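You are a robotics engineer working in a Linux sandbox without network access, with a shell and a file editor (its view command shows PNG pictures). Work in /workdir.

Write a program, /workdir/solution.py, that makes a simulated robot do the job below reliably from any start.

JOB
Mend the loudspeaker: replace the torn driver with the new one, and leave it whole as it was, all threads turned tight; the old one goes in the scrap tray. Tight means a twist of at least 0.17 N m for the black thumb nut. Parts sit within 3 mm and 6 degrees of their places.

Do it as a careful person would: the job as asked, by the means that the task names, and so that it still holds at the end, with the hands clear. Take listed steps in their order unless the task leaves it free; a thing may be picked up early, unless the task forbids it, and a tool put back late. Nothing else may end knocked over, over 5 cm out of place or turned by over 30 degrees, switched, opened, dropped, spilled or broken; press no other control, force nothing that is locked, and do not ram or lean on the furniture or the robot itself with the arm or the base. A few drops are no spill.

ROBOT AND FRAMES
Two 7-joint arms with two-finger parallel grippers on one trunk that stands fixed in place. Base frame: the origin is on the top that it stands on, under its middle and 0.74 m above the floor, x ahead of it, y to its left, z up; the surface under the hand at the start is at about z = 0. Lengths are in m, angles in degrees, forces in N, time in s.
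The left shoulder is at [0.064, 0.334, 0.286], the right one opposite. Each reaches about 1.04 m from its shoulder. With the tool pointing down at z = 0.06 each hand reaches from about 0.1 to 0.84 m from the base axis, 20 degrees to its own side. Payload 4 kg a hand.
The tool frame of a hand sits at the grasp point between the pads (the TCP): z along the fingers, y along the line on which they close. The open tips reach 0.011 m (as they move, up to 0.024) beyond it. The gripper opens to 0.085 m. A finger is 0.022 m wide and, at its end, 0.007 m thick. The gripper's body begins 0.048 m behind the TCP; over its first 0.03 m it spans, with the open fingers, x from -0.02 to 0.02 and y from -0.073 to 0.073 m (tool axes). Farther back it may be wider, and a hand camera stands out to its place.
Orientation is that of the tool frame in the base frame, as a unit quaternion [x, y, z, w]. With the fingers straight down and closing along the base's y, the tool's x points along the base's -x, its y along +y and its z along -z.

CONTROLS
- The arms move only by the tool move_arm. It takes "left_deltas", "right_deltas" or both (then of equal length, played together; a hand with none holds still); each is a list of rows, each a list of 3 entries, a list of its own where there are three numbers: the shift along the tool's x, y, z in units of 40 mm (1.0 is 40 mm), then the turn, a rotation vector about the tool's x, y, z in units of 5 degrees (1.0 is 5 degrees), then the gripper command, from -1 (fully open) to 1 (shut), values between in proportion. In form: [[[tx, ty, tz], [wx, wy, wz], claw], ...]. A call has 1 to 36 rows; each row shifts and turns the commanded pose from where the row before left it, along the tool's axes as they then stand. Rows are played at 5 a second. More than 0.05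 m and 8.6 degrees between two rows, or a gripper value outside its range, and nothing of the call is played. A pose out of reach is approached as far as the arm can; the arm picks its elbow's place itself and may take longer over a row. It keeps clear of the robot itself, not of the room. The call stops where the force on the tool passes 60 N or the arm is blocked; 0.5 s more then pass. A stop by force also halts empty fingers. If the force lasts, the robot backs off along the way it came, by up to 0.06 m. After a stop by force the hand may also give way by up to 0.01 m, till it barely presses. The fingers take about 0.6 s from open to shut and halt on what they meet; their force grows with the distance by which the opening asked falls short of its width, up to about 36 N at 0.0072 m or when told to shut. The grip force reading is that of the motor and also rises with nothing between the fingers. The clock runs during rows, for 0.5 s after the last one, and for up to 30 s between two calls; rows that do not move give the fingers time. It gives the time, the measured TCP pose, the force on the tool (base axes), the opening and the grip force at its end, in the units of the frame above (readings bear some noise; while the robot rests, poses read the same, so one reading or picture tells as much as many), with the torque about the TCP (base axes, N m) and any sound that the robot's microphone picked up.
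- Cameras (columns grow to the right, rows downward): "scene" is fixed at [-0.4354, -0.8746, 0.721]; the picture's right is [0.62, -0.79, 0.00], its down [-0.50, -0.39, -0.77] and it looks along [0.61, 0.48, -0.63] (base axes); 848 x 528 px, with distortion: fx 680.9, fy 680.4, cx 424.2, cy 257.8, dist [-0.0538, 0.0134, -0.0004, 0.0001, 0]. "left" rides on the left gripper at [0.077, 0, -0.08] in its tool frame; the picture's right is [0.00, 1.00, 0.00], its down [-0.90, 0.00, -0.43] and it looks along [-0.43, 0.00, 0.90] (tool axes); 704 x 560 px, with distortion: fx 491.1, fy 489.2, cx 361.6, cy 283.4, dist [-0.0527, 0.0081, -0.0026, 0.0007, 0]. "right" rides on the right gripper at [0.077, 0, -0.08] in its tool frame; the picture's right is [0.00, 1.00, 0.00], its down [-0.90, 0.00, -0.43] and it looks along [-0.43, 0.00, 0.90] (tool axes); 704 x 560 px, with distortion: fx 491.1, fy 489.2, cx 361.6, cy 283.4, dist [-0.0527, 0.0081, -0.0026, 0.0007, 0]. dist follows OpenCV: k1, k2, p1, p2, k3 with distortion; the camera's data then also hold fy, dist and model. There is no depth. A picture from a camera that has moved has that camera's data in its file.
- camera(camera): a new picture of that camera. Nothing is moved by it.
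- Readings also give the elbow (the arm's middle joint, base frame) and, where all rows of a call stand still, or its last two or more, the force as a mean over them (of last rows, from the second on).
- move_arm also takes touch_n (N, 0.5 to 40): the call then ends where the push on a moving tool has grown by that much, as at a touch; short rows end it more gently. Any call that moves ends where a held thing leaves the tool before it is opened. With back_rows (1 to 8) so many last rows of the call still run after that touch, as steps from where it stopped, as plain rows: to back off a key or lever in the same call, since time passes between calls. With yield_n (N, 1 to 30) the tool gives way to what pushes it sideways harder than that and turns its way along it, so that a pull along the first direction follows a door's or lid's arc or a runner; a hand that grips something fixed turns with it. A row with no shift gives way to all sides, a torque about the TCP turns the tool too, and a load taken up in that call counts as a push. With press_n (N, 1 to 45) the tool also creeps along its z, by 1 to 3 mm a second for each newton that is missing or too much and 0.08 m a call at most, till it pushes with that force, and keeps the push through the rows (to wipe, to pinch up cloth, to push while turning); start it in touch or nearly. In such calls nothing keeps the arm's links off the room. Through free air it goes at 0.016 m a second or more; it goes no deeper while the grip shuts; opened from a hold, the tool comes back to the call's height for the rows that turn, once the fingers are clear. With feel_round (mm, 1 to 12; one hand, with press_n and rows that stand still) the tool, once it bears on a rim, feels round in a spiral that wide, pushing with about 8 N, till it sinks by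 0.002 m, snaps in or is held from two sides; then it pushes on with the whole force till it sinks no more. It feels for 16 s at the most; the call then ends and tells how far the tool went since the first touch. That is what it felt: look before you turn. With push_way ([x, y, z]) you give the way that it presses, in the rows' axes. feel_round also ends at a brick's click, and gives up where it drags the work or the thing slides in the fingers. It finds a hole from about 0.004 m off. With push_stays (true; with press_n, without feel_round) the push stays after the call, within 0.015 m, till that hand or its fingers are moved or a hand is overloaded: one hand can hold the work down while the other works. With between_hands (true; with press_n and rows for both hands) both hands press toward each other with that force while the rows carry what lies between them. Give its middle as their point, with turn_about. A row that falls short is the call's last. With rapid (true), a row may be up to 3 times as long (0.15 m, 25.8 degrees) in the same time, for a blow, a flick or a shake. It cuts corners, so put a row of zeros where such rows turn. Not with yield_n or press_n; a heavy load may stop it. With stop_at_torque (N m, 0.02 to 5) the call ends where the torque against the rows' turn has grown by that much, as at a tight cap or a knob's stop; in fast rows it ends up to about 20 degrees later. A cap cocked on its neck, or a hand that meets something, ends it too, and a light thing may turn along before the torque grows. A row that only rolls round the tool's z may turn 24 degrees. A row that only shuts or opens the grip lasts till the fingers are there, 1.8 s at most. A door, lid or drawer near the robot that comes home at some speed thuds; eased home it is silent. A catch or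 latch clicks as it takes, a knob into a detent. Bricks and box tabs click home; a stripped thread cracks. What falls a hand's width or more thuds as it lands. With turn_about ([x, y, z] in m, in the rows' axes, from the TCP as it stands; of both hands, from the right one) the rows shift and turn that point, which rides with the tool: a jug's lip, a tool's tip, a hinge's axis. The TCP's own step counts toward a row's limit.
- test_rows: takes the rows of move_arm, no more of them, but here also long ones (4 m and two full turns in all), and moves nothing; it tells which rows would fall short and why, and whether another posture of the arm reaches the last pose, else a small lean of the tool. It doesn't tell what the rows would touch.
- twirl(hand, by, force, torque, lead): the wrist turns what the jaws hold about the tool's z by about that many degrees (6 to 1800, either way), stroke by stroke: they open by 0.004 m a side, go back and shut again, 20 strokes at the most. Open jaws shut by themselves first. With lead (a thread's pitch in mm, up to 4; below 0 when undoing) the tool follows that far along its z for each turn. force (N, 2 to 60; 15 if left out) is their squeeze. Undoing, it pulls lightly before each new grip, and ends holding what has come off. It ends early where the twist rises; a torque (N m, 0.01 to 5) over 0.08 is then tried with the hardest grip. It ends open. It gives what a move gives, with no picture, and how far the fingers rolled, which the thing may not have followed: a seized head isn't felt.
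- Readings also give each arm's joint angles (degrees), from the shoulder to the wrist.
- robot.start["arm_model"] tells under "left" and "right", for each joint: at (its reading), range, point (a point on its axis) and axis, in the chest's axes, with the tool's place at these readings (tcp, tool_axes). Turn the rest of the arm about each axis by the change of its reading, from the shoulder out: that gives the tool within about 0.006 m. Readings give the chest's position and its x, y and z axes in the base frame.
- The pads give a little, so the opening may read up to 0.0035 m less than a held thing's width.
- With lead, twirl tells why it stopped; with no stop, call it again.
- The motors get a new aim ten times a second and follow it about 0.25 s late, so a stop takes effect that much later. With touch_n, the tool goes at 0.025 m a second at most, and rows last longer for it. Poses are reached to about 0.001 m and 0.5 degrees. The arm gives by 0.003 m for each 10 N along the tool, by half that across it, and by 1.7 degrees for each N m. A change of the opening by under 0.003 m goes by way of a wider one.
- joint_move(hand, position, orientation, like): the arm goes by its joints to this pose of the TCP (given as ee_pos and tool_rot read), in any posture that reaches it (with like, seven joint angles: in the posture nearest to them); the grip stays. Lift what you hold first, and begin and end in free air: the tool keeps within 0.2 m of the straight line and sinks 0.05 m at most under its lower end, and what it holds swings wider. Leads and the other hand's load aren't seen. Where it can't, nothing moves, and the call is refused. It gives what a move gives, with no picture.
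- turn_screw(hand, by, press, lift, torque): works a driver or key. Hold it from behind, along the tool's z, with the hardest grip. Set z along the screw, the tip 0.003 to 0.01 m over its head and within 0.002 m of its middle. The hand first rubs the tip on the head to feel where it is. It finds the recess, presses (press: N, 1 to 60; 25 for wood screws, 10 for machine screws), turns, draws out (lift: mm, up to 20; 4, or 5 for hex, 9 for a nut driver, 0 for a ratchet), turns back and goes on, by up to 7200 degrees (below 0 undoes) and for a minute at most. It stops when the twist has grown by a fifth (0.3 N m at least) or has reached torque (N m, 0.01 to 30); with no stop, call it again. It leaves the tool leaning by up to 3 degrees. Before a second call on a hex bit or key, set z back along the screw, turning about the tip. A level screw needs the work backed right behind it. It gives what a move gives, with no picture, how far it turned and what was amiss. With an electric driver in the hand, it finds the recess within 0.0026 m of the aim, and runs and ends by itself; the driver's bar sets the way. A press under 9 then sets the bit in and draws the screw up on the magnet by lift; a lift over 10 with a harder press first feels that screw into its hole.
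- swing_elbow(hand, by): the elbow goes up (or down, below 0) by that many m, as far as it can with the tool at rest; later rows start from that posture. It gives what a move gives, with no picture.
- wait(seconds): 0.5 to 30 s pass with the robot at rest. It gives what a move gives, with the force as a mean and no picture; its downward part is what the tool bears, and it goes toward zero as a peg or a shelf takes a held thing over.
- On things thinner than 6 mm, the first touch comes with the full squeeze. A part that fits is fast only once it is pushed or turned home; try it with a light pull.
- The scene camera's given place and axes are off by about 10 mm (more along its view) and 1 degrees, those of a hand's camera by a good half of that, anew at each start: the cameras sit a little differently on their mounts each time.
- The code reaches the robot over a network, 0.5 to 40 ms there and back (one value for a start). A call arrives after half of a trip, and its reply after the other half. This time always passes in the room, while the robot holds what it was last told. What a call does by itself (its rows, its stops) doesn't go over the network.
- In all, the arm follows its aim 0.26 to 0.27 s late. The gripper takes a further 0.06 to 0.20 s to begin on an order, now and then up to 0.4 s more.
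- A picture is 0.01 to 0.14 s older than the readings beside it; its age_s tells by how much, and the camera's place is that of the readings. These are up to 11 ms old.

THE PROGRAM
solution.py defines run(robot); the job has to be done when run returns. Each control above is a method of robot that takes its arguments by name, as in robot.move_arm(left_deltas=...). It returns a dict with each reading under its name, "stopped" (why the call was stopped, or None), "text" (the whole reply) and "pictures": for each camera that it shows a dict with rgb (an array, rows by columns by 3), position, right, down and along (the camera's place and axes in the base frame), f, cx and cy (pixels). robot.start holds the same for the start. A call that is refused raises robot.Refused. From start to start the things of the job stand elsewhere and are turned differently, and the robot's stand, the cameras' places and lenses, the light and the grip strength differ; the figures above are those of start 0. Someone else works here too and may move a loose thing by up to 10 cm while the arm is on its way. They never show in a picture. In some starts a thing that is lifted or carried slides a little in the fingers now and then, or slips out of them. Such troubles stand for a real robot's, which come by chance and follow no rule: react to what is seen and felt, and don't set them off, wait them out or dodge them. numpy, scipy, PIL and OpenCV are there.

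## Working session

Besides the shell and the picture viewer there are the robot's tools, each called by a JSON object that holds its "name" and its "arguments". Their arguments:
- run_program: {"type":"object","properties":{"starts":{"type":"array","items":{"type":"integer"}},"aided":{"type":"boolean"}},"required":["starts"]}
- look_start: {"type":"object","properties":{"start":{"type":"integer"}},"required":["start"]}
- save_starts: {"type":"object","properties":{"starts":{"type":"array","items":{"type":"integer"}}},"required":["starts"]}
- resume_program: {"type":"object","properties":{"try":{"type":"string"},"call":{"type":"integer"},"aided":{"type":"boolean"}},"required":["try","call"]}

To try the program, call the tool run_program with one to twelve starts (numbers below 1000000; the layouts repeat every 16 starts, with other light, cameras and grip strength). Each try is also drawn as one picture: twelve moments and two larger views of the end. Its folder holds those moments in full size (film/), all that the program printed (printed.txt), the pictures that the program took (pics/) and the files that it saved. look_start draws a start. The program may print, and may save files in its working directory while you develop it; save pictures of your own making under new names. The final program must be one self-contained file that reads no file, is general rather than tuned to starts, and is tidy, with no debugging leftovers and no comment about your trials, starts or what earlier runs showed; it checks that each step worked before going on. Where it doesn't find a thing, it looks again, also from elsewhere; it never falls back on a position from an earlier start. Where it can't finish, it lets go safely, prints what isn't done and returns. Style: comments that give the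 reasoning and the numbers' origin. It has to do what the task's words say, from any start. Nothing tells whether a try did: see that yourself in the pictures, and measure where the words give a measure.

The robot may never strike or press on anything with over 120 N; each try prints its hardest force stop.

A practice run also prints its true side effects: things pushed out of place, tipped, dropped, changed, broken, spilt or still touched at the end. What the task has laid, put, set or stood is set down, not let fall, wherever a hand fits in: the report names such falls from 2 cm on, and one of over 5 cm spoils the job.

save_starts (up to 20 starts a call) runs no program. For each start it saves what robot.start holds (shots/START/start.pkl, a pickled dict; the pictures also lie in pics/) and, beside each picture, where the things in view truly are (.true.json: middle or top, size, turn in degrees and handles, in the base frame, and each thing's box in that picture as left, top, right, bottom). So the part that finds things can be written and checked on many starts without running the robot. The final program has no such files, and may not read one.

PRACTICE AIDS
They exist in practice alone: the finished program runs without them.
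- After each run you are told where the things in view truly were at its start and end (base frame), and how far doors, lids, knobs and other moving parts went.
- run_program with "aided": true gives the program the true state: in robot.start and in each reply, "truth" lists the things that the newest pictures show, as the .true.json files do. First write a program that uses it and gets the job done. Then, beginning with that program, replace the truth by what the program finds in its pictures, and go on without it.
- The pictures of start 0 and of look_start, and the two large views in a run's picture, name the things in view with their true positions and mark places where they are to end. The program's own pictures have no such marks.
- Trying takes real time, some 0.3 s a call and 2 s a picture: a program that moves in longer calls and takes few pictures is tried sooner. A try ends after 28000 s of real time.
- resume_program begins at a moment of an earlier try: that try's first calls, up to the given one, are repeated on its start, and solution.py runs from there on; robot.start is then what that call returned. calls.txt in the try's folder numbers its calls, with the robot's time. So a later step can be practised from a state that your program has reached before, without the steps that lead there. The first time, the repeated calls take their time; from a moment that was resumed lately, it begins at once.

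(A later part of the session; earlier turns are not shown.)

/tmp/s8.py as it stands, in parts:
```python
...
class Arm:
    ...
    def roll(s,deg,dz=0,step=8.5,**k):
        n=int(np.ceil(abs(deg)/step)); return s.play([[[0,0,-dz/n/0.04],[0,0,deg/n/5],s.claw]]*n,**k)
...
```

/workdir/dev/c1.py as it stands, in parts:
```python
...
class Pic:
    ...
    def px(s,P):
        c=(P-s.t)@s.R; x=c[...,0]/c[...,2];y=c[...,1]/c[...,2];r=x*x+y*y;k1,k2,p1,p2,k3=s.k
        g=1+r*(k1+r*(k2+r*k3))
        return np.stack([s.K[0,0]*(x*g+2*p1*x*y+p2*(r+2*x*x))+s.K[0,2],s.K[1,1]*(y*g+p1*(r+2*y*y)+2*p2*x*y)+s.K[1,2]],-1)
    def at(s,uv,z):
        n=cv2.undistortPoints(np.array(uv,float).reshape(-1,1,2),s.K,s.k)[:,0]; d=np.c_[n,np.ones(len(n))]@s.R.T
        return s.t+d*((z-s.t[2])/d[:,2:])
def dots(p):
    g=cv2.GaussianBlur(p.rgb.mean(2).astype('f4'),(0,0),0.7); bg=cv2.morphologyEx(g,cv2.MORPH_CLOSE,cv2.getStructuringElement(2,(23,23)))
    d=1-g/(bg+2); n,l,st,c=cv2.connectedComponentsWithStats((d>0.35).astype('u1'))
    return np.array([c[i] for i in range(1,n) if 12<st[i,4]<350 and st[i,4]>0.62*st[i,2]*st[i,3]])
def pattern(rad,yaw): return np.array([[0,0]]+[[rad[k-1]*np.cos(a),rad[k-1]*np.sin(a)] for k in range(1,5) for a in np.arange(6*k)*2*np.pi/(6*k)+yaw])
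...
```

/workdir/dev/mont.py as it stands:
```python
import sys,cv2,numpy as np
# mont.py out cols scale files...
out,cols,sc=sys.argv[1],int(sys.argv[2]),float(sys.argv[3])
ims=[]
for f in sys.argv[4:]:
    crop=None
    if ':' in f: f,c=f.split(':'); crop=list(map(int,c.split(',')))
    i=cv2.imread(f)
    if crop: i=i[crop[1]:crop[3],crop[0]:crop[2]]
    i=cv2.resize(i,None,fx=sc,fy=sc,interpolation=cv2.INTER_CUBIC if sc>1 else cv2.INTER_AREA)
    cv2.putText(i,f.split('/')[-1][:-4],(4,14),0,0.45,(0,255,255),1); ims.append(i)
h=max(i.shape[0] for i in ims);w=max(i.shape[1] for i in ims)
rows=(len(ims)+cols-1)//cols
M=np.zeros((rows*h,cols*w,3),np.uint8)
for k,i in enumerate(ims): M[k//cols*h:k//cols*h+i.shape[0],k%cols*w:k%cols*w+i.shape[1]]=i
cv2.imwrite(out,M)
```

```bash
cd /workdir; grep -v '^ *$' runs/011_start14/log.txt | grep -v -e '^chest' -e 'joints allow' | awk '/^(undo|do) /{printf "%s:%s:%s ",$1,$2,$3; next}{print}' | cut -c1-420; echo; grep -E '^(undo|do) ' runs/011_start30/log.txt | awk '{printf "%s:%s:%s ",$1,$2,$3}'; grep -E "slow|held|fast|try" runs/011_start30/log.txt | cut -c1-130
```

```text
   grip t23 [ 251.3 -216.   135.5] yaw -170.1 tz -0.01 f [0.3 0.5 1.7] nut [0.251, -0.216, 0.104] 0.0 cab [0.251, -0.267] 0.0 []
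undo:-168.3:-0.08 undo:-166.1:-0.07 undo:-164.3:-0.06 undo:-162.2:0.01 undo:-160.1:-0.03 undo:-158.2:-0.01 undo:-156.0:-0.02 undo:-154.2:0.02 undo:-151.9:-0.02 undo:-150.1:-0.04 undo:-148.0:0.0 undo:-146.1:-0.05 undo:-144.0:0.03 undo:-142.3:-0.03    undone t45 [ 251.2 -215.7  135.6] yaw -142.3 tz -0.03 f [0.6 0.7 0.2] nut [0.251, -0.216, 0.104] 26.0 cab [0.251, -0.267] 0.0 []
   stroke t50 [ 250.5 -216.5  136. ] yaw 30.3 tz -0.04 f [-2.8  1.5  1.6] nut [0.251, -0.216, 0.105] -162.0 cab [0.251, -0.267] 0.0 []
   stroke t61 [ 251.2 -216.   136.2] yaw 29.8 tz -0.02 f [0.8 0.9 2.9] nut [0.251, -0.216, 0.105] 38.0 cab [0.251, -0.267] 0.0 []
73.7, -1.2]
right_elbow: [0.0983, -0.4071, 0.6993]
stopped in row 19 (left hand): the torque grew by the amount asked; the commanded pose is now the measured one
   fast t76 [ 250.8 -216.2  134.8] yaw -163.3 tz -0.1 f [1.  0.5 0.1] nut [0.251, -0.216, 0.104] 5.0 cab [0.251, -0.267] 0.0 []
   held t77 [ 250.8 -216.1  134.8] yaw -163.2 tz -0.01 f [-0.8  0.4  0.5] nut [0.251, -0.216, 0.104] 5.0 cab [0.251, -0.267] 0.0 []
   regrip t85 [ 250.8 -216.   135.1] yaw 30.0 tz 0.02 f [ 1.3 -0.9 -0.5] nut [0.251, -0.216, 0.104] 5.0 cab [0.251, -0.267] 0.0 []
do:28.2:0.07 do:26.2:0.09 do:24.2:0.08 do:22.4:0.07 do:20.3:0.08 do:18.5:0.08 do:16.2:0.17 do:14.4:0.05 do:12.4:0.07 do:10.2:0.08 do:8.4:0.08 do:6.5:0.09    tight t104 [ 251.1 -216.1  135.1] yaw 6.5 tz 0.09 f [0.  0.  0.4] nut [0.251, -0.216, 0.104] -10.0 cab [0.251, -0.267] 0.0 []
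do:2.5:0.07 do:-1.5:0.12 do:-5.7:0.18 do:-9.4:0.32 do:-13.3:0.22 do:-17.5:0.27 do:-21.3:0.11 do:-25.5:0.18 do:-29.4:0.08 do:-33.7:0.07    over t119 [ 251.  -216.2  134.9] yaw -33.7 tz 0.07 f [ 0.2  0.3 -0.3] nut [0.251, -0.216, 0.104] -30.0 cab [0.251, -0.267] 0.0 []
pull t256 [ 288.6 -281.6  154.8] yaw 29.7 f [-0.1 -0.4  0.2] tz 0.0 w 0.0251 38.2 q3 22 
   free t256 [ 288.6 -281.6  154.8] yaw 29.7 tz 0.0 f [-0.1 -0.4  0.2] nut [0.289, -0.282, 0.13] -118.0 cab [0.251, -0.267] 0.0 []
t the tool's z of: [290.0, -90.0]
stopped in row 17 (left hand): the force on the tool changed by as much as was asked; the commanded pose now lies on the row's line, as far along as the tool got
   try (0, 0) t261 [ 289.6 -281.7  135.2] yaw 29.7 tz 0.0 f [ 1.2  0.3 -0.2] nut [0.289, -0.282, 0.11] -118.0 cab [0.251, -0.267] 0.0 []
   try (1, 0) t266 [ 289.5 -281.7  140.3] yaw 29.7 tz 0.02 f [ 0.4  0.4 -0.3] nut [0.29, -0.282, 0.115] -118.0 cab [0.251, -0.267] 1.0 []
   try (2, 0) t271 [ 290.8 -281.6  141.2] yaw 29.7 tz 0.03 f [-0.7  0.   0. ] nut [0.291, -0.282, 0.116] -118.0 cab [0.251, -0.267] 1.0 []
   try (3, 0) t276 [ 292.2 -281.6  142.2] yaw 29.7 tz 0.02 f [-0.4  0.6  0.1] nut [0.292, -0.282, 0.117] -118.0 cab [0.251, -0.267] 1.0 []
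   try (0, 1) t281 [ 289.8 -280.9  135.3] yaw 29.7 tz 0.0 f [ 0.6 -0.4  0.9] nut [0.29, -0.281, 0.11] -118.0 cab [0.251, -0.267] 1.0 []
   try (0, 2) t287 [ 290.  -280.3  135.5] yaw 29.7 tz -0.02 f [ 3.4 -1.9 -1.1] nut [0.29, -0.28, 0.11] -118.0 cab [0.252, -0.266] 1.0 []
   try (0, 3) t292 [ 289.5 -279.7  140.3] yaw 29.7 tz -0.01 f [ 2.1 -1.5 -0.5] nut [0.29, -0.28, 0.115] -118.0 cab [0.252, -0.266] 1.0 []
   try (-2, 0) t296 [ 287.  -281.9  142.3] yaw 29.7 tz -0.03 f [-0.3  0.4  0.6] nut [0.287, -0.282, 0.117] -118.0 cab [0.252, -0.266] 1.0 []
   try (0, -2) t301 [ 289.1 -284.   142.2] yaw 29.7 tz -0.02 f [-0.2  0.2  1.5] nut [0.289, -0.284, 0.117] -118.0 cab [0.252, -0.266] 1.0 []
   on t305 [ 289.  -282.3  142.4] yaw 29.7 tz 0.02 f [0.1 0.3 0.1] nut [0.289, -0.282, 0.117] -118.0 cab [0.252, -0.266] 1.0 []
   stroke 0 False t310 [ 289.2 -282.1  142.4] yaw -170.5 tz 0.0 f [-0.1 -0.7 -0.3] nut [0.289, -0.282, 0.117] 42.0 cab [0.252, -0.266] 1.0 []
   stroke 1 False t321 [ 292.3 -281.7  135.8] yaw -170.0 tz 0.04 f [ 4.2 -0.9  0.2] nut [0.291, -0.282, 0.11] -156.0 cab [0.253, -0.267] 0.0 []
   stroke 2 False t332 [ 291.3 -282.6  135.7] yaw -170.5 tz 0.02 f [ 4.7 -3.9 -0.3] nut [0.29, -0.283, 0.109] 4.0 cab [0.252, -0.267] 0.0 []
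   stroke 3 False t344 [ 290.2 -282.5  135.8] yaw -169.8 tz -0.03 f [ 1.4 -1.4  0.1] nut [0.29, -0.283, 0.108] 164.0 cab [0.252, -0.267] 0.0 []
   stroke 4 False t355 [ 291.1 -282.1  136.4] yaw -170.1 tz 0.01 f [ 2.9 -1.7  0.7] nut [0.29, -0.282, 0.108] -36.0 cab [0.252, -0.267] 0.0 []
   stroke 5 False t366 [ 291.6 -282.2  135.5] yaw -169.9 tz 0.01 f [ 2.2 -1.   1. ] nut [0.29, -0.282, 0.107] 123.0 cab [0.252, -0.267] 0.0 []
   stroke 6 False t377 [ 291.4 -281.9  136.1] yaw -170.0 tz 0.04 f [ 4.4 -0.4  1.1] nut [0.29, -0.282, 0.107] -77.0 cab [0.252, -0.267] 0.0 []
   stroke 7 False t388 [ 291.4 -282.   136.2] yaw -170.1 tz 0.02 f [ 4.6 -1.2  0.2] nut [0.29, -0.282, 0.106] 84.0 cab [0.252, -0.267] 0.0 []
   stroke 8 False t399 [ 290.8 -281.8  136.2] yaw -170.1 tz 0.0 f [ 4.1 -2.1 -0.1] nut [0.29, -0.282, 0.106] -118.0 cab [0.252, -0.267] 0.0 []
   stroke 9 False t411 [ 291.9 -281.9  136.2] yaw -170.2 tz 0.04 f [ 3.  -0.2  0.2] nut [0.291, -0.282, 0.105] 42.0 cab [0.252, -0.267] 0.0 []
   stroke 10 False t422 [ 291.7 -282.   136.9] yaw -170.0 tz 0.03 f [ 4.8 -1.4  1.4] nut [0.291, -0.282, 0.105] -158.0 cab [0.252, -0.267] 0.0 []
   stroke 11 True t433 [ 291.4 -281.   137.1] yaw -128.2 tz -0.06 f [ 0.2 -2.3  0.7] nut [0.291, -0.282, 0.104] 40.0 cab [0.253, -0.267] 0.0 []
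   held t434 [ 291.3 -281.1  137.1] yaw -127.9 tz -0.05 f [ 0.8 -0.8 -0.6] nut [0.291, -0.282, 0.104] 41.0 cab [0.253, -0.267] 0.0 []
   slow t435 [ 291.4 -281.1  137.1] yaw -128.5 tz -0.14 f [ 0.4 -0.1  0.3] nut [0.291, -0.282, 0.104] 40.0 cab [0.253, -0.267] 0.0 []
   held t436 [ 291.4 -281.   137.2] yaw -128.0 tz -0.03 f [-0.1 -0.3  1.5] nut [0.291, -0.282, 0.104] 40.0 cab [0.253, -0.267] 0.0 []
   slow t437 [ 291.3 -281.1  137.2] yaw -128.4 tz 0.03 f [ 0.8  0.1 -1.4] nut [0.291, -0.282, 0.104] 40.0 cab [0.253, -0.267] 0.0 []
   held t438 [ 291.3 -281.1  137.1] yaw -128.4 tz -0.01 f [ 0.4 -0.9 -0.3] nut [0.291, -0.282, 0.104] 40.0 cab [0.253, -0.267] 0.0 []
   slow t439 [ 291.3 -281.1  137.1] yaw -128.7 tz -0.03 f [ 0.6 -0.2  0.5] nut [0.291, -0.282, 0.104] 40.0 cab [0.253, -0.267] 0.0 []
   held t441 [ 291.3 -281.1  137.1] yaw -128.7 tz 0.0 f [0.3 0.5 0.6] nut [0.291, -0.282, 0.104] 40.0 cab [0.253, -0.267] 0.0 []
   slow t442 [ 291.3 -281.   137.1] yaw -128.9 tz -0.09 f [0.5 0.  0.5] nut [0.291, -0.282, 0.104] 39.0 cab [0.253, -0.267] 0.0 []
   held t443 [ 291.3 -281.1  137.1] yaw -128.8 tz -0.01 f [0.8 0.  0. ] nut [0.291, -0.282, 0.104] 40.0 cab [0.253, -0.267] 0.0 []
, -0.09]
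right_wrist_torque: [-0.03, 0.0, -0.04]
right_gripper_width: 0.0851
right_finger_force: 0.1
right_joint angles: [-58.7, 11.5, 0.3, 94.8, 0.0, 73.7, -1.2]
right_elbow: [0.0983, -0.4071, 0.6993]
fingers rolled: 144.0
strokes: 3
stopped: the twist at the wrist rose to the torque asked for
   twirl t473 [ 214.1 -282.9  134.9] yaw -87.9 tz 0.02 f [-0.3  0.3  0.5] nut [0.214, -0.282, 0.104] -13.0 cab [0.252, -0.267] 0.0 []
undo:-86.2:-0.17 undo:-84.3:-0.13 undo:-82.0:-0.14 undo:-80.1:-0.06 undo:-78.2:-0.11 undo:-76.0:-0.09 undo:-74.2:-0.05 undo:-72.0:-0.05 undo:-70.1:-0.03 undo:-68.1:-0.06 

undo:-168.0:-0.06 undo:-166.2:-0.04 undo:-164.1:-0.02 undo:-162.2:0.01 undo:-160.2:0.0 undo:-158.2:-0.04 undo:-156.3:-0.03 undo:-154.0:-0.04 undo:-152.0:-0.02 undo:-150.3:-0.01 undo:-148.0:0.0 undo:-146.3:0.02 undo:-143.9:0.03 undo:-142.1:-0.01 do:28.1:0.1 do:26.2:0.05 do:24.2:0.06 do:22.4:0.12 do:20.3:0.09 do:18.2:0.09 do:16.3:0.13 do:14.3:0.07 do:11.9:0.11 do:10.3:0.11 do:8.3:0.09 do:6.2:0.1 do:2.3:0.14 do:-1.7:0.21 do:-5.4:0.26 do:-9.6:0.2 do:-13.6:0.4 do:-17.6:0.2 do:-21.4:0.18 do:-25.7:0.26 do:-29.7:0.29 do:-33.4:0.2 undo:-84.3:-0.07 undo:-82.5:-0.06 undo:-80.4:-0.05 undo:-78.6:-0.07 undo:-76.5:-0.07 undo:-74.5:-0.07 undo:-72.3:-0.04 undo:-70.4:-0.05 undo:-68.2:-0.02 undo:-66.1:-0.02    fast t76 [ 251.4 -215.6  135.3] yaw -162.8 tz -0.07 f [1.2 0.2 0.3] nut [0.251, -0.216, 0.104] 5.0 cab [0.251, -0.267] 0.0 []
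   held t77 [ 251.4 -215.5  135.3] yaw -162.6 tz -0.02 f [-0.3  2.   0.9] nut [0.251, -0.216, 0.104] 5.0 cab [0.251, -0.267] 0.0 [
   try (0, 0) t258 [ 288.4 -282.2  142.3] yaw 30.0 tz 0.02 f [ 0.3  0.5 -0.6] nut [0.288, -0.283, 0.117] -117.0 cab [0.252, -0.266
   try (1, 0) t262 [ 290.7 -281.9  142.4] yaw 30.1 tz -0.02 f [ 0.7 -0.1  0.6] nut [0.29, -0.283, 0.117] -117.0 cab [0.252, -0.266
   try (2, 0) t266 [ 291.3 -280.8  142.1] yaw 30.1 tz 0.0 f [-0.8  1.5  0.2] nut [0.291, -0.282, 0.117] -117.0 cab [0.252, -0.266]
   try (3, 0) t271 [ 291.8 -281.8  142.4] yaw 30.1 tz 0.01 f [0.6 0.2 0.5] nut [0.291, -0.283, 0.117] -117.0 cab [0.252, -0.266] 0
   try (0, 1) t275 [ 289.3 -280.   141.2] yaw 30.1 tz 0.0 f [0.6 0.2 0.4] nut [0.289, -0.281, 0.116] -117.0 cab [0.252, -0.266] 0.
   try (0, 2) t281 [ 291.1 -280.1  135.1] yaw 30.3 tz 0.0 f [ 5.  -2.7 -1.1] nut [0.29, -0.281, 0.11] -118.0 cab [0.252, -0.266] 1
   try (0, 3) t286 [ 290.2 -279.   140.3] yaw 30.1 tz -0.01 f [ 1.1 -1.   0. ] nut [0.289, -0.28, 0.115] -118.0 cab [0.252, -0.266
   try (-2, 0) t290 [ 286.9 -281.6  142. ] yaw 30.0 tz 0.0 f [-0.8  1.7  0.8] nut [0.286, -0.282, 0.117] -118.0 cab [0.252, -0.266
   try (0, -2) t295 [ 288.6 -283.6  142. ] yaw 30.0 tz 0.02 f [ 0.   0.  -0.4] nut [0.288, -0.284, 0.117] -118.0 cab [0.252, -0.26
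   held t426 [ 291.1 -280.5  135.9] yaw -128.6 tz -0.04 f [ 0.6 -0.4 -0.6] nut [0.29, -0.282, 0.104] 43.0 cab [0.252, -0.267] 0.0 
   slow t427 [ 291.1 -280.6  135.9] yaw -129.2 tz -0.08 f [0.3 0.8 0.3] nut [0.29, -0.282, 0.104] 42.0 cab [0.252, -0.267] 0.0 []
   held t428 [ 291.1 -280.6  135.9] yaw -129.2 tz -0.06 f [0.4 0.  0.8] nut [0.29, -0.282, 0.104] 43.0 cab [0.252, -0.267] 0.0 []
   slow t429 [ 291.1 -280.6  135.9] yaw -129.8 tz -0.07 f [-0.2  0.9 -0.3] nut [0.29, -0.282, 0.104] 42.0 cab [0.252, -0.267] 0.0 
   held t430 [ 291.1 -280.6  135.9] yaw -129.8 tz -0.03 f [ 0.4 -0.6  0.4] nut [0.29, -0.282, 0.104] 42.0 cab [0.252, -0.267] 0.0 
   slow t431 [ 291.1 -280.6  135.9] yaw -130.5 tz -0.15 f [-0.3  0.2  0.4] nut [0.29, -0.282, 0.104] 41.0 cab [0.252, -0.267] 0.0 
   held t432 [ 291.1 -280.6  135.9] yaw -130.1 tz -0.07 f [-0.2  0.1  0.3] nut [0.29, -0.282, 0.104] 42.0 cab [0.252, -0.267] 0.0 
   slow t433 [ 291.1 -280.6  135.9] yaw -131.0 tz -0.12 f [0.7 0.6 0.3] nut [0.29, -0.282, 0.104] 41.0 cab [0.252, -0.267] 0.0 []
   held t435 [ 291.1 -280.6  135.9] yaw -130.5 tz -0.04 f [ 0.3 -0.6  0.1] nut [0.29, -0.282, 0.104] 41.0 cab [0.252, -0.267] 0.0 
```

```bash
cd /workdir; ls runs/002_start14/pics | head -30 | tr '\n' ' '; cat > /tmp/o.py <<'E'
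import pickle,cv2,numpy as np,glob
def crop(f,x,y,s=280):
    i=pickle.load(open(glob.glob(f)[0],'rb'))['pic']['rgb'][:,:,::-1]; i=(255*(i/255.)**0.6).astype('u1')
    y=min(y,560-s//2); return cv2.resize(i[y-s//2:y+s//2,x-s//2:x+s//2],(520,520),interpolation=cv2.INTER_CUBIC)
r='runs/010_start14/cam_'
ims=[crop('runs/009_start14/cam_0505*',355,270,220),crop(r+'0465*',360,410,300),crop(r+'0442*',360,420,280),crop(r+'0453*',360,330,240),crop(r+'0872*',360,410,220),crop(r+'0862*',365,310,140),crop(r+'0457*',360,340,320),crop('runs/008_start30/cam_0151*',360,410,220),crop(r+'0648*',130,200,240)]
cv2.imwrite('/tmp/m.png',np.vstack([np.hstack(ims[k:k+3]) for k in (0,3,6)]))
E
python /tmp/o.py
```

```text
000_left.json 000_left.png 000_right.json 000_right.png 000_scene.json 000_scene.png 003_right.json 003_right.png 007_right.json 007_right.png 009_right.json 009_right.png 011_right.json 011_right.png 015_right.json 015_right.png 018_right.json 018_right.png 022_right.json 022_right.png 
```

View /tmp/m.png

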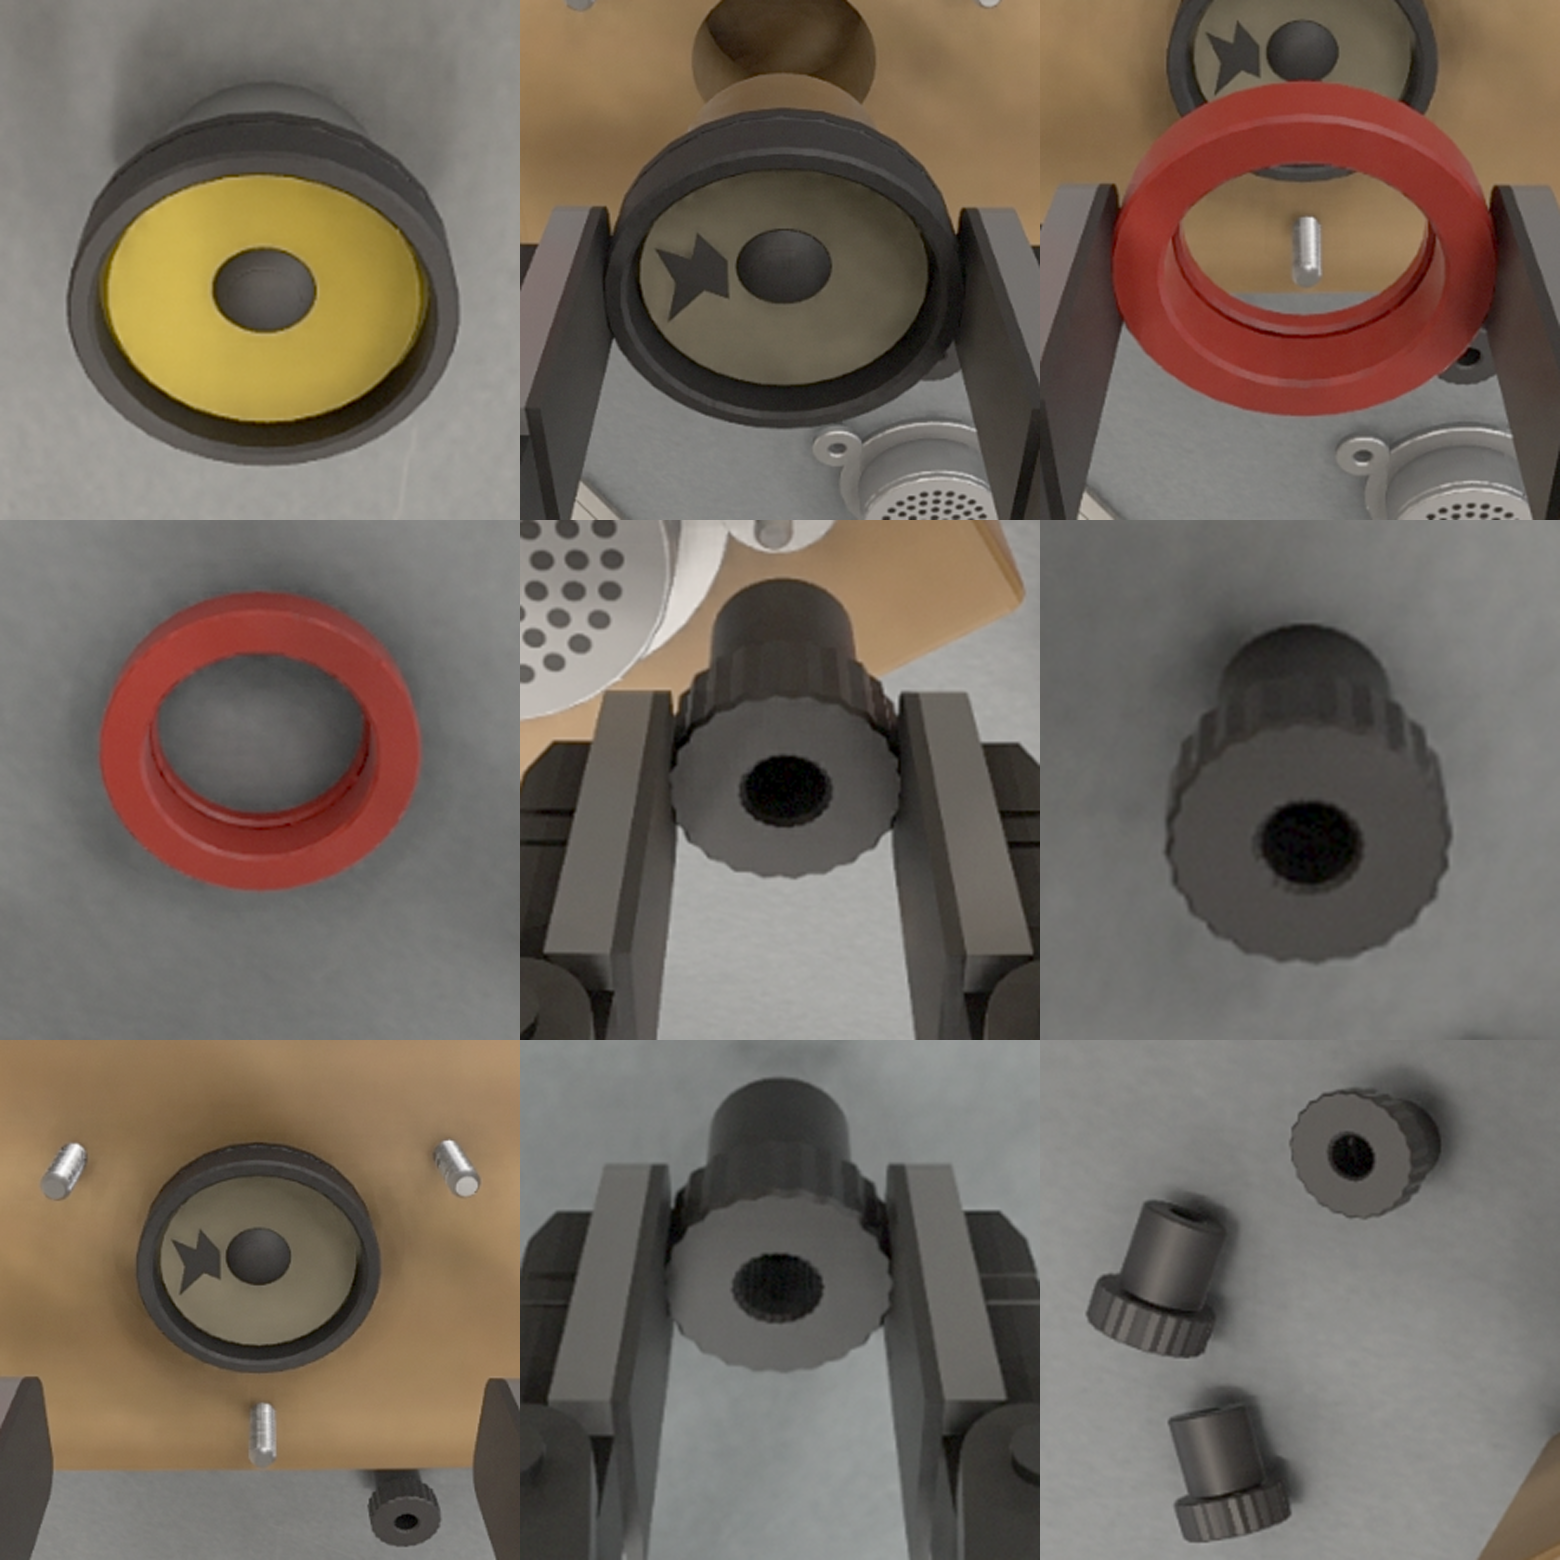

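```bash
mkdir -p /workdir/dev/src; cd /workdir; cat > dev/v0.py <<'E'
import sys; sys.path.insert(0,'/workdir/dev')
import glob,pickle,cv2,numpy as np
from scipy.spatial.transform import Rotation as Rot
from scipy.optimize import least_squares
from scipy.spatial import cKDTree
from scipy.ndimage import gaussian_filter1d
from c1 import Pic,dots,pattern
np.set_printoptions(precision=2, suppress=True, linewidth=200)
def load(f): return pickle.load(open(glob.glob(f)[0],'rb'))
def obs(d,c0,z):
    p=Pic(d); uv=dots(p); P=p.at(uv,z)[:,:2]; T=cKDTree(P); best=(0,)
    for c in P:
        if np.linalg.norm(c-c0)>0.02: continue
        for sp in np.arange(0.0046,0.0058,0.0001):
            dd,ii=T.query(pattern(sp*np.arange(1,5),np.pi/2)+c); sc=np.exp(-(dd/0.001)**2).sum()
            if sc>best[0]: best=(sc,dd,ii)
    ok=best[1]<0.0015; return ok,uv[best[2]][ok]
if __name__=='__main__':
    D=[load(f)['pic'] for f in sorted(glob.glob('runs/008_start14/cam_*cal.pkl'))]
    G=[0]*5
    for f,g in (('runs/010_start14/cam_0872*',1),('runs/010_start14/cam_0883*',1),('runs/010_start14/cam_0876*',1),('runs/010_start14/cam_0635*',1),('runs/010_start14/cam_0648*',1)):
        D.append(load(f)['pic']); G.append(g)
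    for f in sorted(glob.glob('runs/008_start14/cam_0034*')+glob.glob('runs/008_start14/cam_0039*')): D.append(load(f)['pic']); G.append(0)
    O=[obs(d,[0.251,-0.26],0.109) for d in D]
    def res(x):
        out=[]
        for d,(ok,uv),g in zip(D,O,G):
            q=x[6+3*g:9+3*g]; pat=np.c_[pattern(x[12]*np.arange(1,5),q[2])+q[:2],np.full(61,0.109+x[13])]
            out.append((Pic(d,x[:6]).px(pat[ok])-uv).ravel())
        return np.r_[np.concatenate(out),x[13]*1e6]
    r=least_squares(res,np.r_[np.zeros(6),0.251,-0.26,np.pi/2,0.251,-0.26,np.pi/2,0.0051,0],x_scale='jac',loss='soft_l1',f_scale=0.5); x=r.x
    print([int(o[0].sum()) for o in O],x[:3]*1000,np.degrees(x[3:6]),x[6:8]*1000,np.degrees(x[8]),x[9:11]*1000,np.degrees(x[11]),x[12]*1000,r.fun.std())
    k=np.cumsum([0]+[2*o[0].sum() for o in O]); print(np.array([r.fun[a:b].reshape(-1,2).mean(0) for a,b in zip(k,k[1:])]).ravel())
    np.save('dev/fix14L.npy',x[:6])
E
python dev/v0.py; python - <<'E'
import pickle,glob
d=pickle.load(open(glob.glob('/workdir/runs/010_start14/cam_0872*')[0],'rb')); print({k:v for k,v in d['pic'].items() if k!='rgb'}); print(d['p'],d['R'],d['w'])
E
```

```text
[61, 61, 61, 61, 61, 61, 61, 56, 61, 35, 61, 31] [-1.1  -3.54  1.16] [ 0.59  0.42 -0.34] [ 251.54 -260.45] 90.39789283334673 [ 253.09 -260.88] 90.84035439289556 5.044452543477567 0.33510982240570814
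[ 0.09 -0.48 -0.33  0.46 -0.23 -0.23  0.09  0.22  0.05  0.04  0.3   0.28  0.32 -0.39 -0.31  0.21 -0.35 -0.24  0.23 -0.1   0.08  0.37  0.25 -0.46]
{'position': array([ 0.3303, -0.2159,  0.2576]), 'right': array([ 0.8615, -0.5078,  0.0065]), 'down': array([-0.4609, -0.7763,  0.4299]), 'along': array([-0.2133, -0.3733, -0.9028]), 'f': 491.1, 'cx': 361.6, 'cy': 283.4, 'fy': 489.2, 'dist': array([-0.0527,  0.0081, -0.0026,  0.0007,  0.    ]), 'model': 'radial', 'age_s': 0.043}
[ 0.2913 -0.2824  0.1784] [[ 5.07692769e-01  8.61530149e-01  3.72206575e-03]
 [ 8.61538154e-01 -5.07686766e-01 -2.48137716e-03]
 [-2.48137716e-04  4.46647890e-03 -9.99989994e-01]] 0.0246
```

```bash
cd /workdir; cat > dev/v1.py <<'E'
from v0 import *
def circle(r,z,n=48,at=(0,0)):
    a=np.arange(n)*2*np.pi/n; return np.c_[at[0]+r*np.cos(a),at[1]+r*np.sin(a),np.full(n,z)]
def drum(r,z0,z1,at=(0,0)): return np.r_[circle(r,z0,at=at),circle(r,z1,at=at)]
class Picture(Pic):
    def __init__(s,d,fix=np.zeros(6)):
        super().__init__(d,fix); c=cv2.GaussianBlur(s.rgb.astype('f4'),(0,0),0.8); r,g,b=cv2.split(c); m=(r+g+b)/3
        s.L=dict(light=m/(cv2.GaussianBlur(m,(0,0),8)+10),warm=(r-b)/(r+b+20),red=(r-g)/(r+g+20))
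    def flat(s,P): c=(P-s.t)@s.R; return c[:,:2]/c[:,2:]*s.K[0,0]
def outline(pic,P,sp=5):
    u=pic.flat(P); k=cv2.convexHull(u.astype('f4'),returnPoints=False)[:,0]; j=np.roll(k,-1); d=u[j]-u[k]; l=np.linalg.norm(d,axis=1)+1e-9
    n=np.c_[d[:,1],-d[:,0]]/l[:,None]; S=np.r_[0,np.cumsum(l)]; t=np.arange(0,S[-1],sp); i=np.searchsorted(S,t,'right')-1; f=((t-S[i])/l[i])[:,None]
    return P[k[i]]*(1-f)+P[j[i]]*f,n[i]
def edges(pic,uv,n,layer,sign,r):
    t=np.arange(-r-4,r+4.01,0.5); q=(uv[:,None]+n[:,None]*t[:,None]).astype('f4')
    g=-sign*gaussian_filter1d(cv2.remap(pic.L[layer],q[...,0],q[...,1],cv2.INTER_LINEAR,borderMode=cv2.BORDER_REPLICATE),1.5,axis=1,order=1)*2
    k=8+np.argmax(g[:,8:-8],1); i=np.arange(len(k)); a,b,c=g[i,k-1],g[i,k],g[i,k+1]
    return t[k]+0.25*np.clip((a-c)/(a-2*b+c-1e-9),-2,2),b
def show(pic,items,name,crop=None,sc=3):
    im=(255*(pic.rgb[:,:,::-1]/255.)**0.7).astype('u1'); im=cv2.resize(im,None,fx=sc,fy=sc,interpolation=cv2.INTER_CUBIC)
    for P in items:
        for u in pic.px(outline(pic,P,4)[0]): cv2.circle(im,tuple(np.round((u+0.5)*sc-0.5).astype(int)),1,(0,255,0),-1)
    if crop: x,y,w=crop; y=min(y,560-w//2); im=im[(y-w//2)*sc:(y+w//2)*sc,(x-w//2)*sc:(x+w//2)*sc]
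    return cv2.resize(im,(780,780),interpolation=cv2.INTER_AREA)
F=np.load('/workdir/dev/fix14L.npy')
def rbox(h,r,z1):
    a=np.radians([0,30,60,90]); q=np.array([[np.cos(u)*np.cos(v),np.sin(u)*np.cos(v),np.sin(v)] for u in a for v in a])*r+[h-r,h-r,z1/2-r]
    return np.concatenate([q*[i,j,k] for i in(1,-1) for j in(1,-1) for k in(1,-1)])+[0,0,z1/2]
def put(P,x): return P@Rot.from_euler('z',x[2]).as_matrix().T+[x[0],x[1],0]
def multi(pics,model,x,names,pr=None):
    x=np.array(x,float)
    for r in (10,6,4,3,3):
        T=[]
        for j,p in enumerate(pics):
            for i,(P,layer,sign) in enumerate(model(x,j)):
                u=p.flat(P); k=cv2.convexHull(u.astype('f4'),returnPoints=False)[:,0]; jj=np.roll(k,-1); d=u[jj]-u[k]; l=np.linalg.norm(d,axis=1)+1e-9
                n=np.c_[d[:,1],-d[:,0]]/l[:,None]; S=np.r_[0,np.cumsum(l)]; t=np.arange(0,S[-1],4); ii=np.searchsorted(S,t,'right')-1; f=((t-S[ii])/l[ii])[:,None]
                a,b,n=k[ii],jj[ii],n[ii]; uv=p.px(P[a]*(1-f)+P[b]*f); o,s=edges(p,uv,n,layer,sign,r); ok=(s>0.025)&(uv>5).all(1)&(uv<[699,555]).all(1)&(abs(o)<r-.3)
                T.append((j,i,a[ok],b[ok],f[ok],n[ok],(uv+n*o[:,None])[ok]))
        def res(x,sep=False):
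            M=[model(x,j) for j in range(len(pics))]
            R=[((pics[j].px(M[j][i][0][a]*(1-f)+M[j][i][0][b]*f)-t)*n).sum(1) for j,i,a,b,f,n,t in T]
            return R if sep else np.concatenate(R)
        x=least_squares(res,x,x_scale=1e-3,loss='cauchy',f_scale=0.1*r+0.1,max_nfev=12).x
    print(dict(zip(names,np.round(x*1000,2))),x[len(names):]*1000); R=res(x,True)
    print('  ',[(t[0],t[1],len(r),round(float(np.median(r)),1),round(float(np.median(abs(r))),1)) for t,r in zip(T,R) if len(r)])
    return x
if __name__=='__main__':
    pics=[Picture(load('runs/009_start14/cam_'+f+'*')['pic'],F) for f in ('0461','0463')]+[Picture(load('runs/009_start14/cam_'+f+'*')['pic'],F) for f in ('0439','0441','0446')]
    def cab(x,j):
        M=[(rbox(x[0],x[1],0.085),'warm',1)]+[(np.r_[circle(x[2],0.085,at=x[3]*np.array([np.cos(a),np.sin(a)])),circle(x[2],0.1012,at=x[3]*np.array([np.cos(a),np.sin(a)])),circle(x[2]-0.0008,0.102,at=x[3]*np.array([np.cos(a),np.sin(a)]))],'warm',-1) for a in np.radians([90,210,330])]
        if j<2: M.append((circle(x[4],0.085),'light',-1))
        return [(put(P,x[5:8]),l,s) for P,l,s in M]
    x=multi(pics,cab,[0.065,0.003,0.003,0.044,0.019,0.252,-0.2605,0],['half','round','stud','studR','hole'])
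    ims=[show(pics[j],[m[0] for m in cab(x,j)],'',(352,280,560)) for j in (0,1,4)]
    C=x[5:8]
    pics=[Picture(load('runs/010_start14/cam_'+f+'*')['pic'],F) for f in ('0457','0523')]
    def drv(x,j): return [(put(P,[*x[5+2*j:7+2*j],0]),l,s) for P,l,s in [(np.r_[drum(x[0],0.085,0.0952),circle(x[0]-0.0008,0.096)],'warm',-1),(circle(x[1],0.096),'light',1),(circle(x[2],x[3]),'light',1),(circle(x[4],0.0905),'light',-1)]]
    x=multi(pics,drv,[0.025,0.021,0.021,0.0915,0.007,0.252,-0.2605,0.252,-0.2605],['rim','inner','cone','conez','cap'])
    ims.append(show(pics[0],[m[0] for m in drv(x,0)],'',(360,340,200)))
    pics=[Picture(load('runs/010_start14/cam_'+f+'*')['pic'],F) for f in ('0453','0526')]
    def ring(x,j): return [(put(P,[*x[3+2*j:5+2*j],0]),l,s) for P,l,s in [(np.r_[drum(x[0],0.004,0.0124),circle(x[0]-0.0006,0.013)],'red',1),(circle(x[1],0.0127),'red',-1),(circle(x[2],0.0003),'red',-1)]]
    x=multi(pics,ring,[0.025,0.018,0.018,0.192,0.08,0.192,0.08],['out','in','in0'])
    ims.append(show(pics[0],[m[0] for m in ring(x,0)],'',(360,330,200)))
    pics=[Picture(load('runs/010_start14/cam_'+f+'*')['pic'],F) for f in ('0862','0639','0648')]
    def nut(x,j): return [(put(P,[*x[4:6],0]),l,s) for P,l,s in [(drum(x[0],0,0.02),'light',-1),(drum(x[1],x[3],0.03),'light',-1),(circle(x[2],0.03),'light',-1)]]
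    x=multi(pics,nut,[0.0085,0.0124,0.0045,0.021,0.2005,-0.1195],['stem','head','bore','neck'])
    ims.append(show(pics[0],[m[0] for m in nut(x,0)],'',(365,310,130)))
    cv2.imwrite('/tmp/m.png',np.vstack([np.hstack(ims[:3]),np.hstack(ims[3:])])[::1,::1])
E
python dev/v1.py; python dev/mont.py /tmp/m2.png 1 0.75 /tmp/m.png
```

```text
{'half': np.float64(65.15), 'round': np.float64(4.23), 'stud': np.float64(2.87), 'studR': np.float64(43.97), 'hole': np.float64(19.63)} [ 252.37 -260.76    8.18]
   [(0, 0, 308, 0.0, 0.2), (0, 1, 26, -0.2, 0.5), (0, 2, 26, 0.1, 0.4), (0, 3, 26, 0.3, 0.4), (0, 4, 85, 0.0, 0.2), (1, 0, 330, -0.3, 0.3), (1, 1, 19, -0.1, 0.3), (1, 2, 31, -0.2, 0.6), (1, 3, 31, 0.1, 0.3), (1, 4, 79, -0.1, 0.2), (2, 0, 317, -0.0, 0.2), (2, 1, 26, -0.2, 0.5), (2, 2, 23, 0.4, 0.8), (2, 3, 26, 0.2, 0.3), (3, 0, 339, -0.2, 0.6), (3, 1, 12, -0.5, 0.5), (3, 2, 29, 0.1, 1.2), (3, 3, 31, 0.2, 0.8), (4, 0, 366, 0.3, 0.4), (4, 1, 18, -0.7, 0.7), (4, 2, 40, 0.3, 0.5), (4, 3, 41, 0.2, 0.5)]
{'rim': np.float64(24.53), 'inner': np.float64(22.06), 'cone': np.float64(20.36), 'conez': np.float64(90.87), 'cap': np.float64(5.54)} [ 252.62 -260.58  252.76 -259.81]
   [(0, 0, 115, 0.1, 0.3), (0, 1, 70, 0.0, 0.2), (0, 2, 86, 0.1, 0.2), (0, 3, 12, -0.1, 0.6), (1, 0, 108, -0.1, 0.3), (1, 1, 64, -0.1, 0.4), (1, 2, 81, -0.0, 0.2), (1, 3, 13, -0.5, 0.5)]
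{'out': np.float64(25.03), 'in': np.float64(18.05), 'in0': np.float64(17.09)} [192.47  80.49 191.91  80.22]
   [(0, 0, 114, -0.0, 0.1), (0, 1, 55, -0.2, 0.4), (0, 2, 46, -0.1, 0.2), (1, 0, 104, 0.1, 0.2), (1, 1, 47, 0.1, 0.3), (1, 2, 46, 0.1, 0.1)]
{'stem': np.float64(8.64), 'head': np.float64(12.48), 'bore': np.float64(4.28), 'neck': np.float64(21.3)} [ 200.42 -120.4 ]
   [(0, 0, 30, -0.2, 0.6), (0, 1, 51, 0.3, 0.4), (0, 2, 20, -0.7, 0.8), (1, 0, 18, 0.1, 0.6), (1, 1, 73, 0.1, 0.5), (1, 2, 24, 0.1, 0.3), (2, 0, 24, 0.1, 0.5), (2, 1, 41, -0.2, 0.4), (2, 2, 17, -0.3, 0.3)]
```

View /tmp/m2.png

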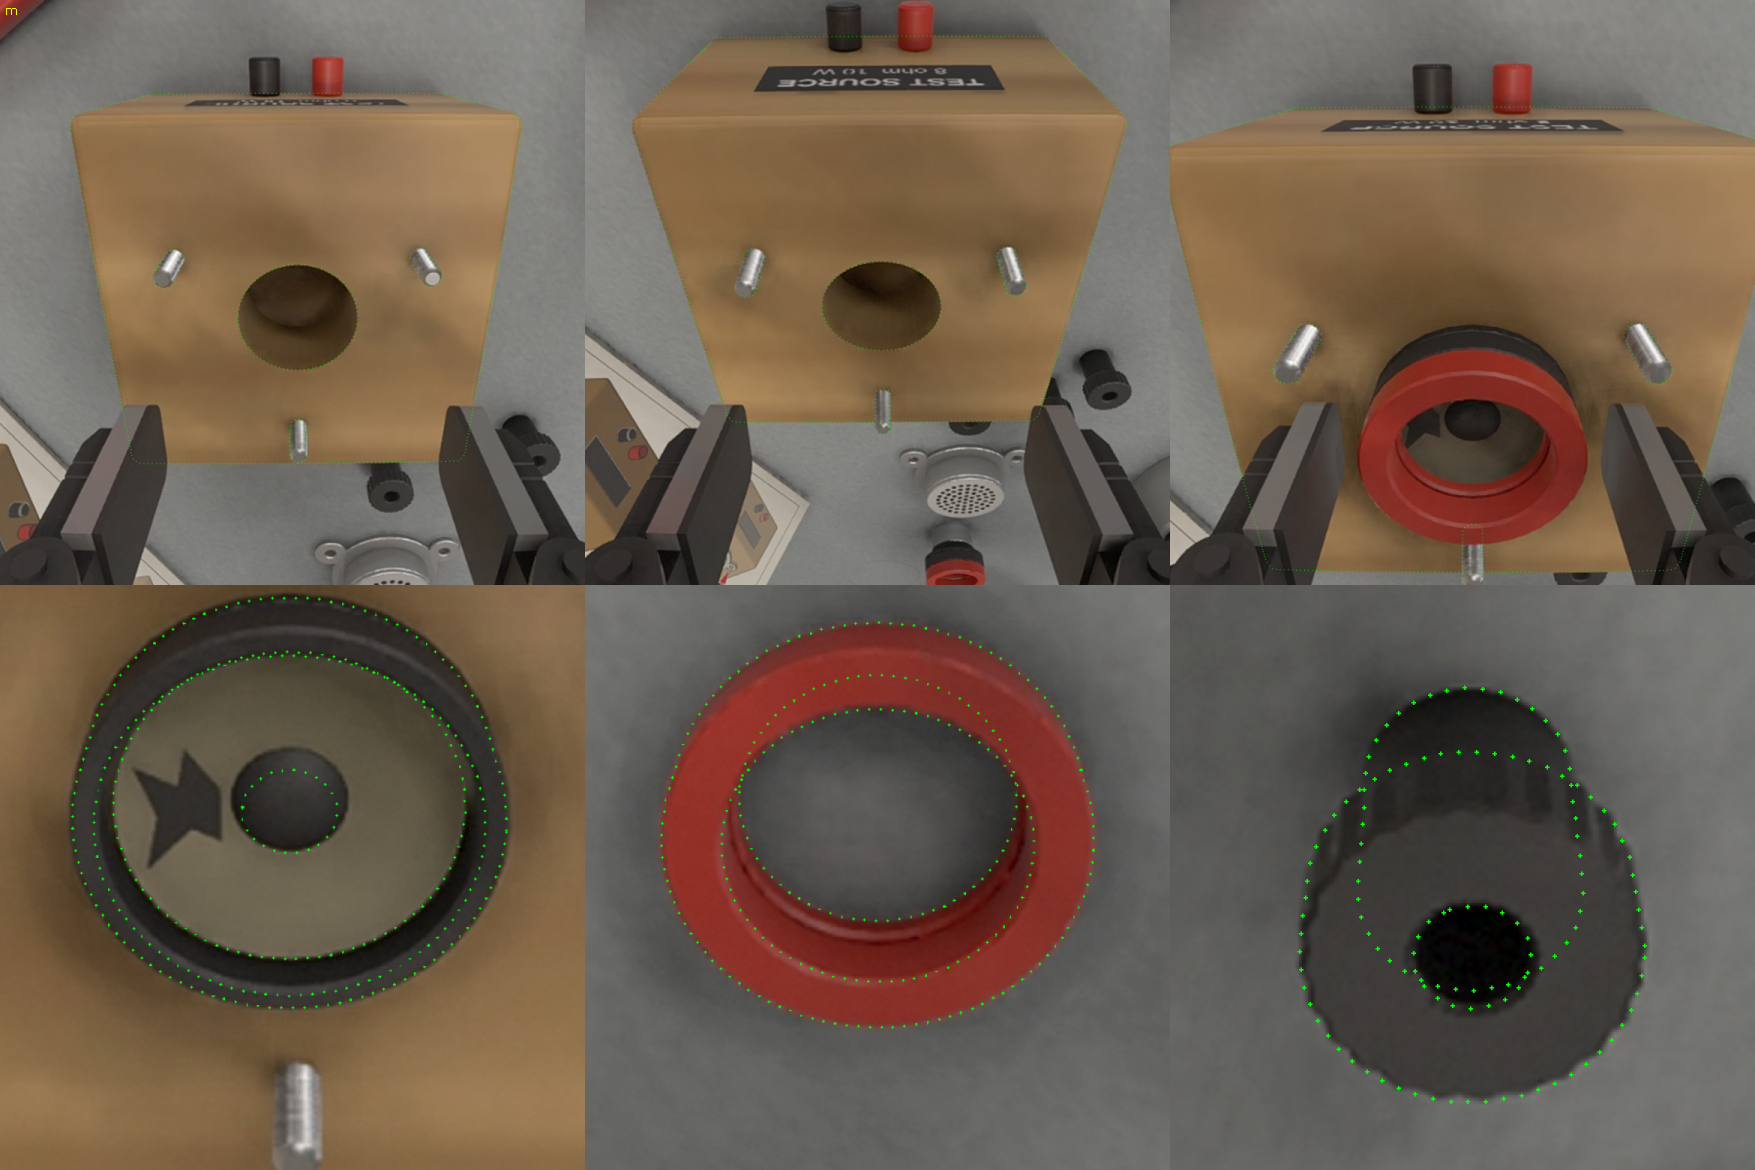

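{"name": "save_starts", "arguments": {"starts": [16,17,18,19,20,21,22,23,24,25,26,27,28,31,37,43,44,53,59,60]}}

```text
shots/16: start.pkl, pics/000_scene.true.json, pics/000_right.true.json, pics/000_left.true.json
shots/17: start.pkl, pics/000_scene.true.json, pics/000_right.true.json, pics/000_left.true.json
shots/18: start.pkl, pics/000_scene.true.json, pics/000_right.true.json, pics/000_left.true.json
shots/19: start.pkl, pics/000_scene.true.json, pics/000_right.true.json, pics/000_left.true.json
shots/20: start.pkl, pics/000_scene.true.json, pics/000_right.true.json, pics/000_left.true.json
shots/21: start.pkl, pics/000_scene.true.json, pics/000_right.true.json, pics/000_left.true.json
shots/22: start.pkl, pics/000_scene.true.json, pics/000_right.true.json, pics/000_left.true.json
shots/23: start.pkl, pics/000_scene.true.json, pics/000_right.true.json, pics/000_left.true.json
shots/24: start.pkl, pics/000_scene.true.json, pics/000_right.true.json, pics/000_left.true.json
shots/25: start.pkl, pics/000_scene.true.json, pics/000_right.true.json, pics/000_left.true.json
shots/26: start.pkl, pics/000_scene.true.json, pics/000_right.true.json, pics/000_left.true.json
shots/27: start.pkl, pics/000_scene.true.json, pics/000_right.true.json, pics/000_left.true.json
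shots/28: start.pkl, pics/000_scene.true.json, pics/000_right.true.json, pics/000_left.true.json
shots/31: start.pkl, pics/000_scene.true.json, pics/000_right.true.json, pics/000_left.true.json
shots/37: start.pkl, pics/000_scene.true.json, pics/000_right.true.json, pics/000_left.true.json
shots/43: start.pkl, pics/000_scene.true.json, pics/000_right.true.json, pics/000_left.true.json
shots/44: start.pkl, pics/000_scene.true.json, pics/000_right.true.json, pics/000_left.true.json
shots/53: start.pkl, pics/000_scene.true.json, pics/000_right.true.json, pics/000_left.true.json
shots/59: start.pkl, pics/000_scene.true.json, pics/000_right.true.json, pics/000_left.true.json
shots/60: start.pkl, pics/000_scene.true.json, pics/000_right.true.json, pics/000_left.true.json
```

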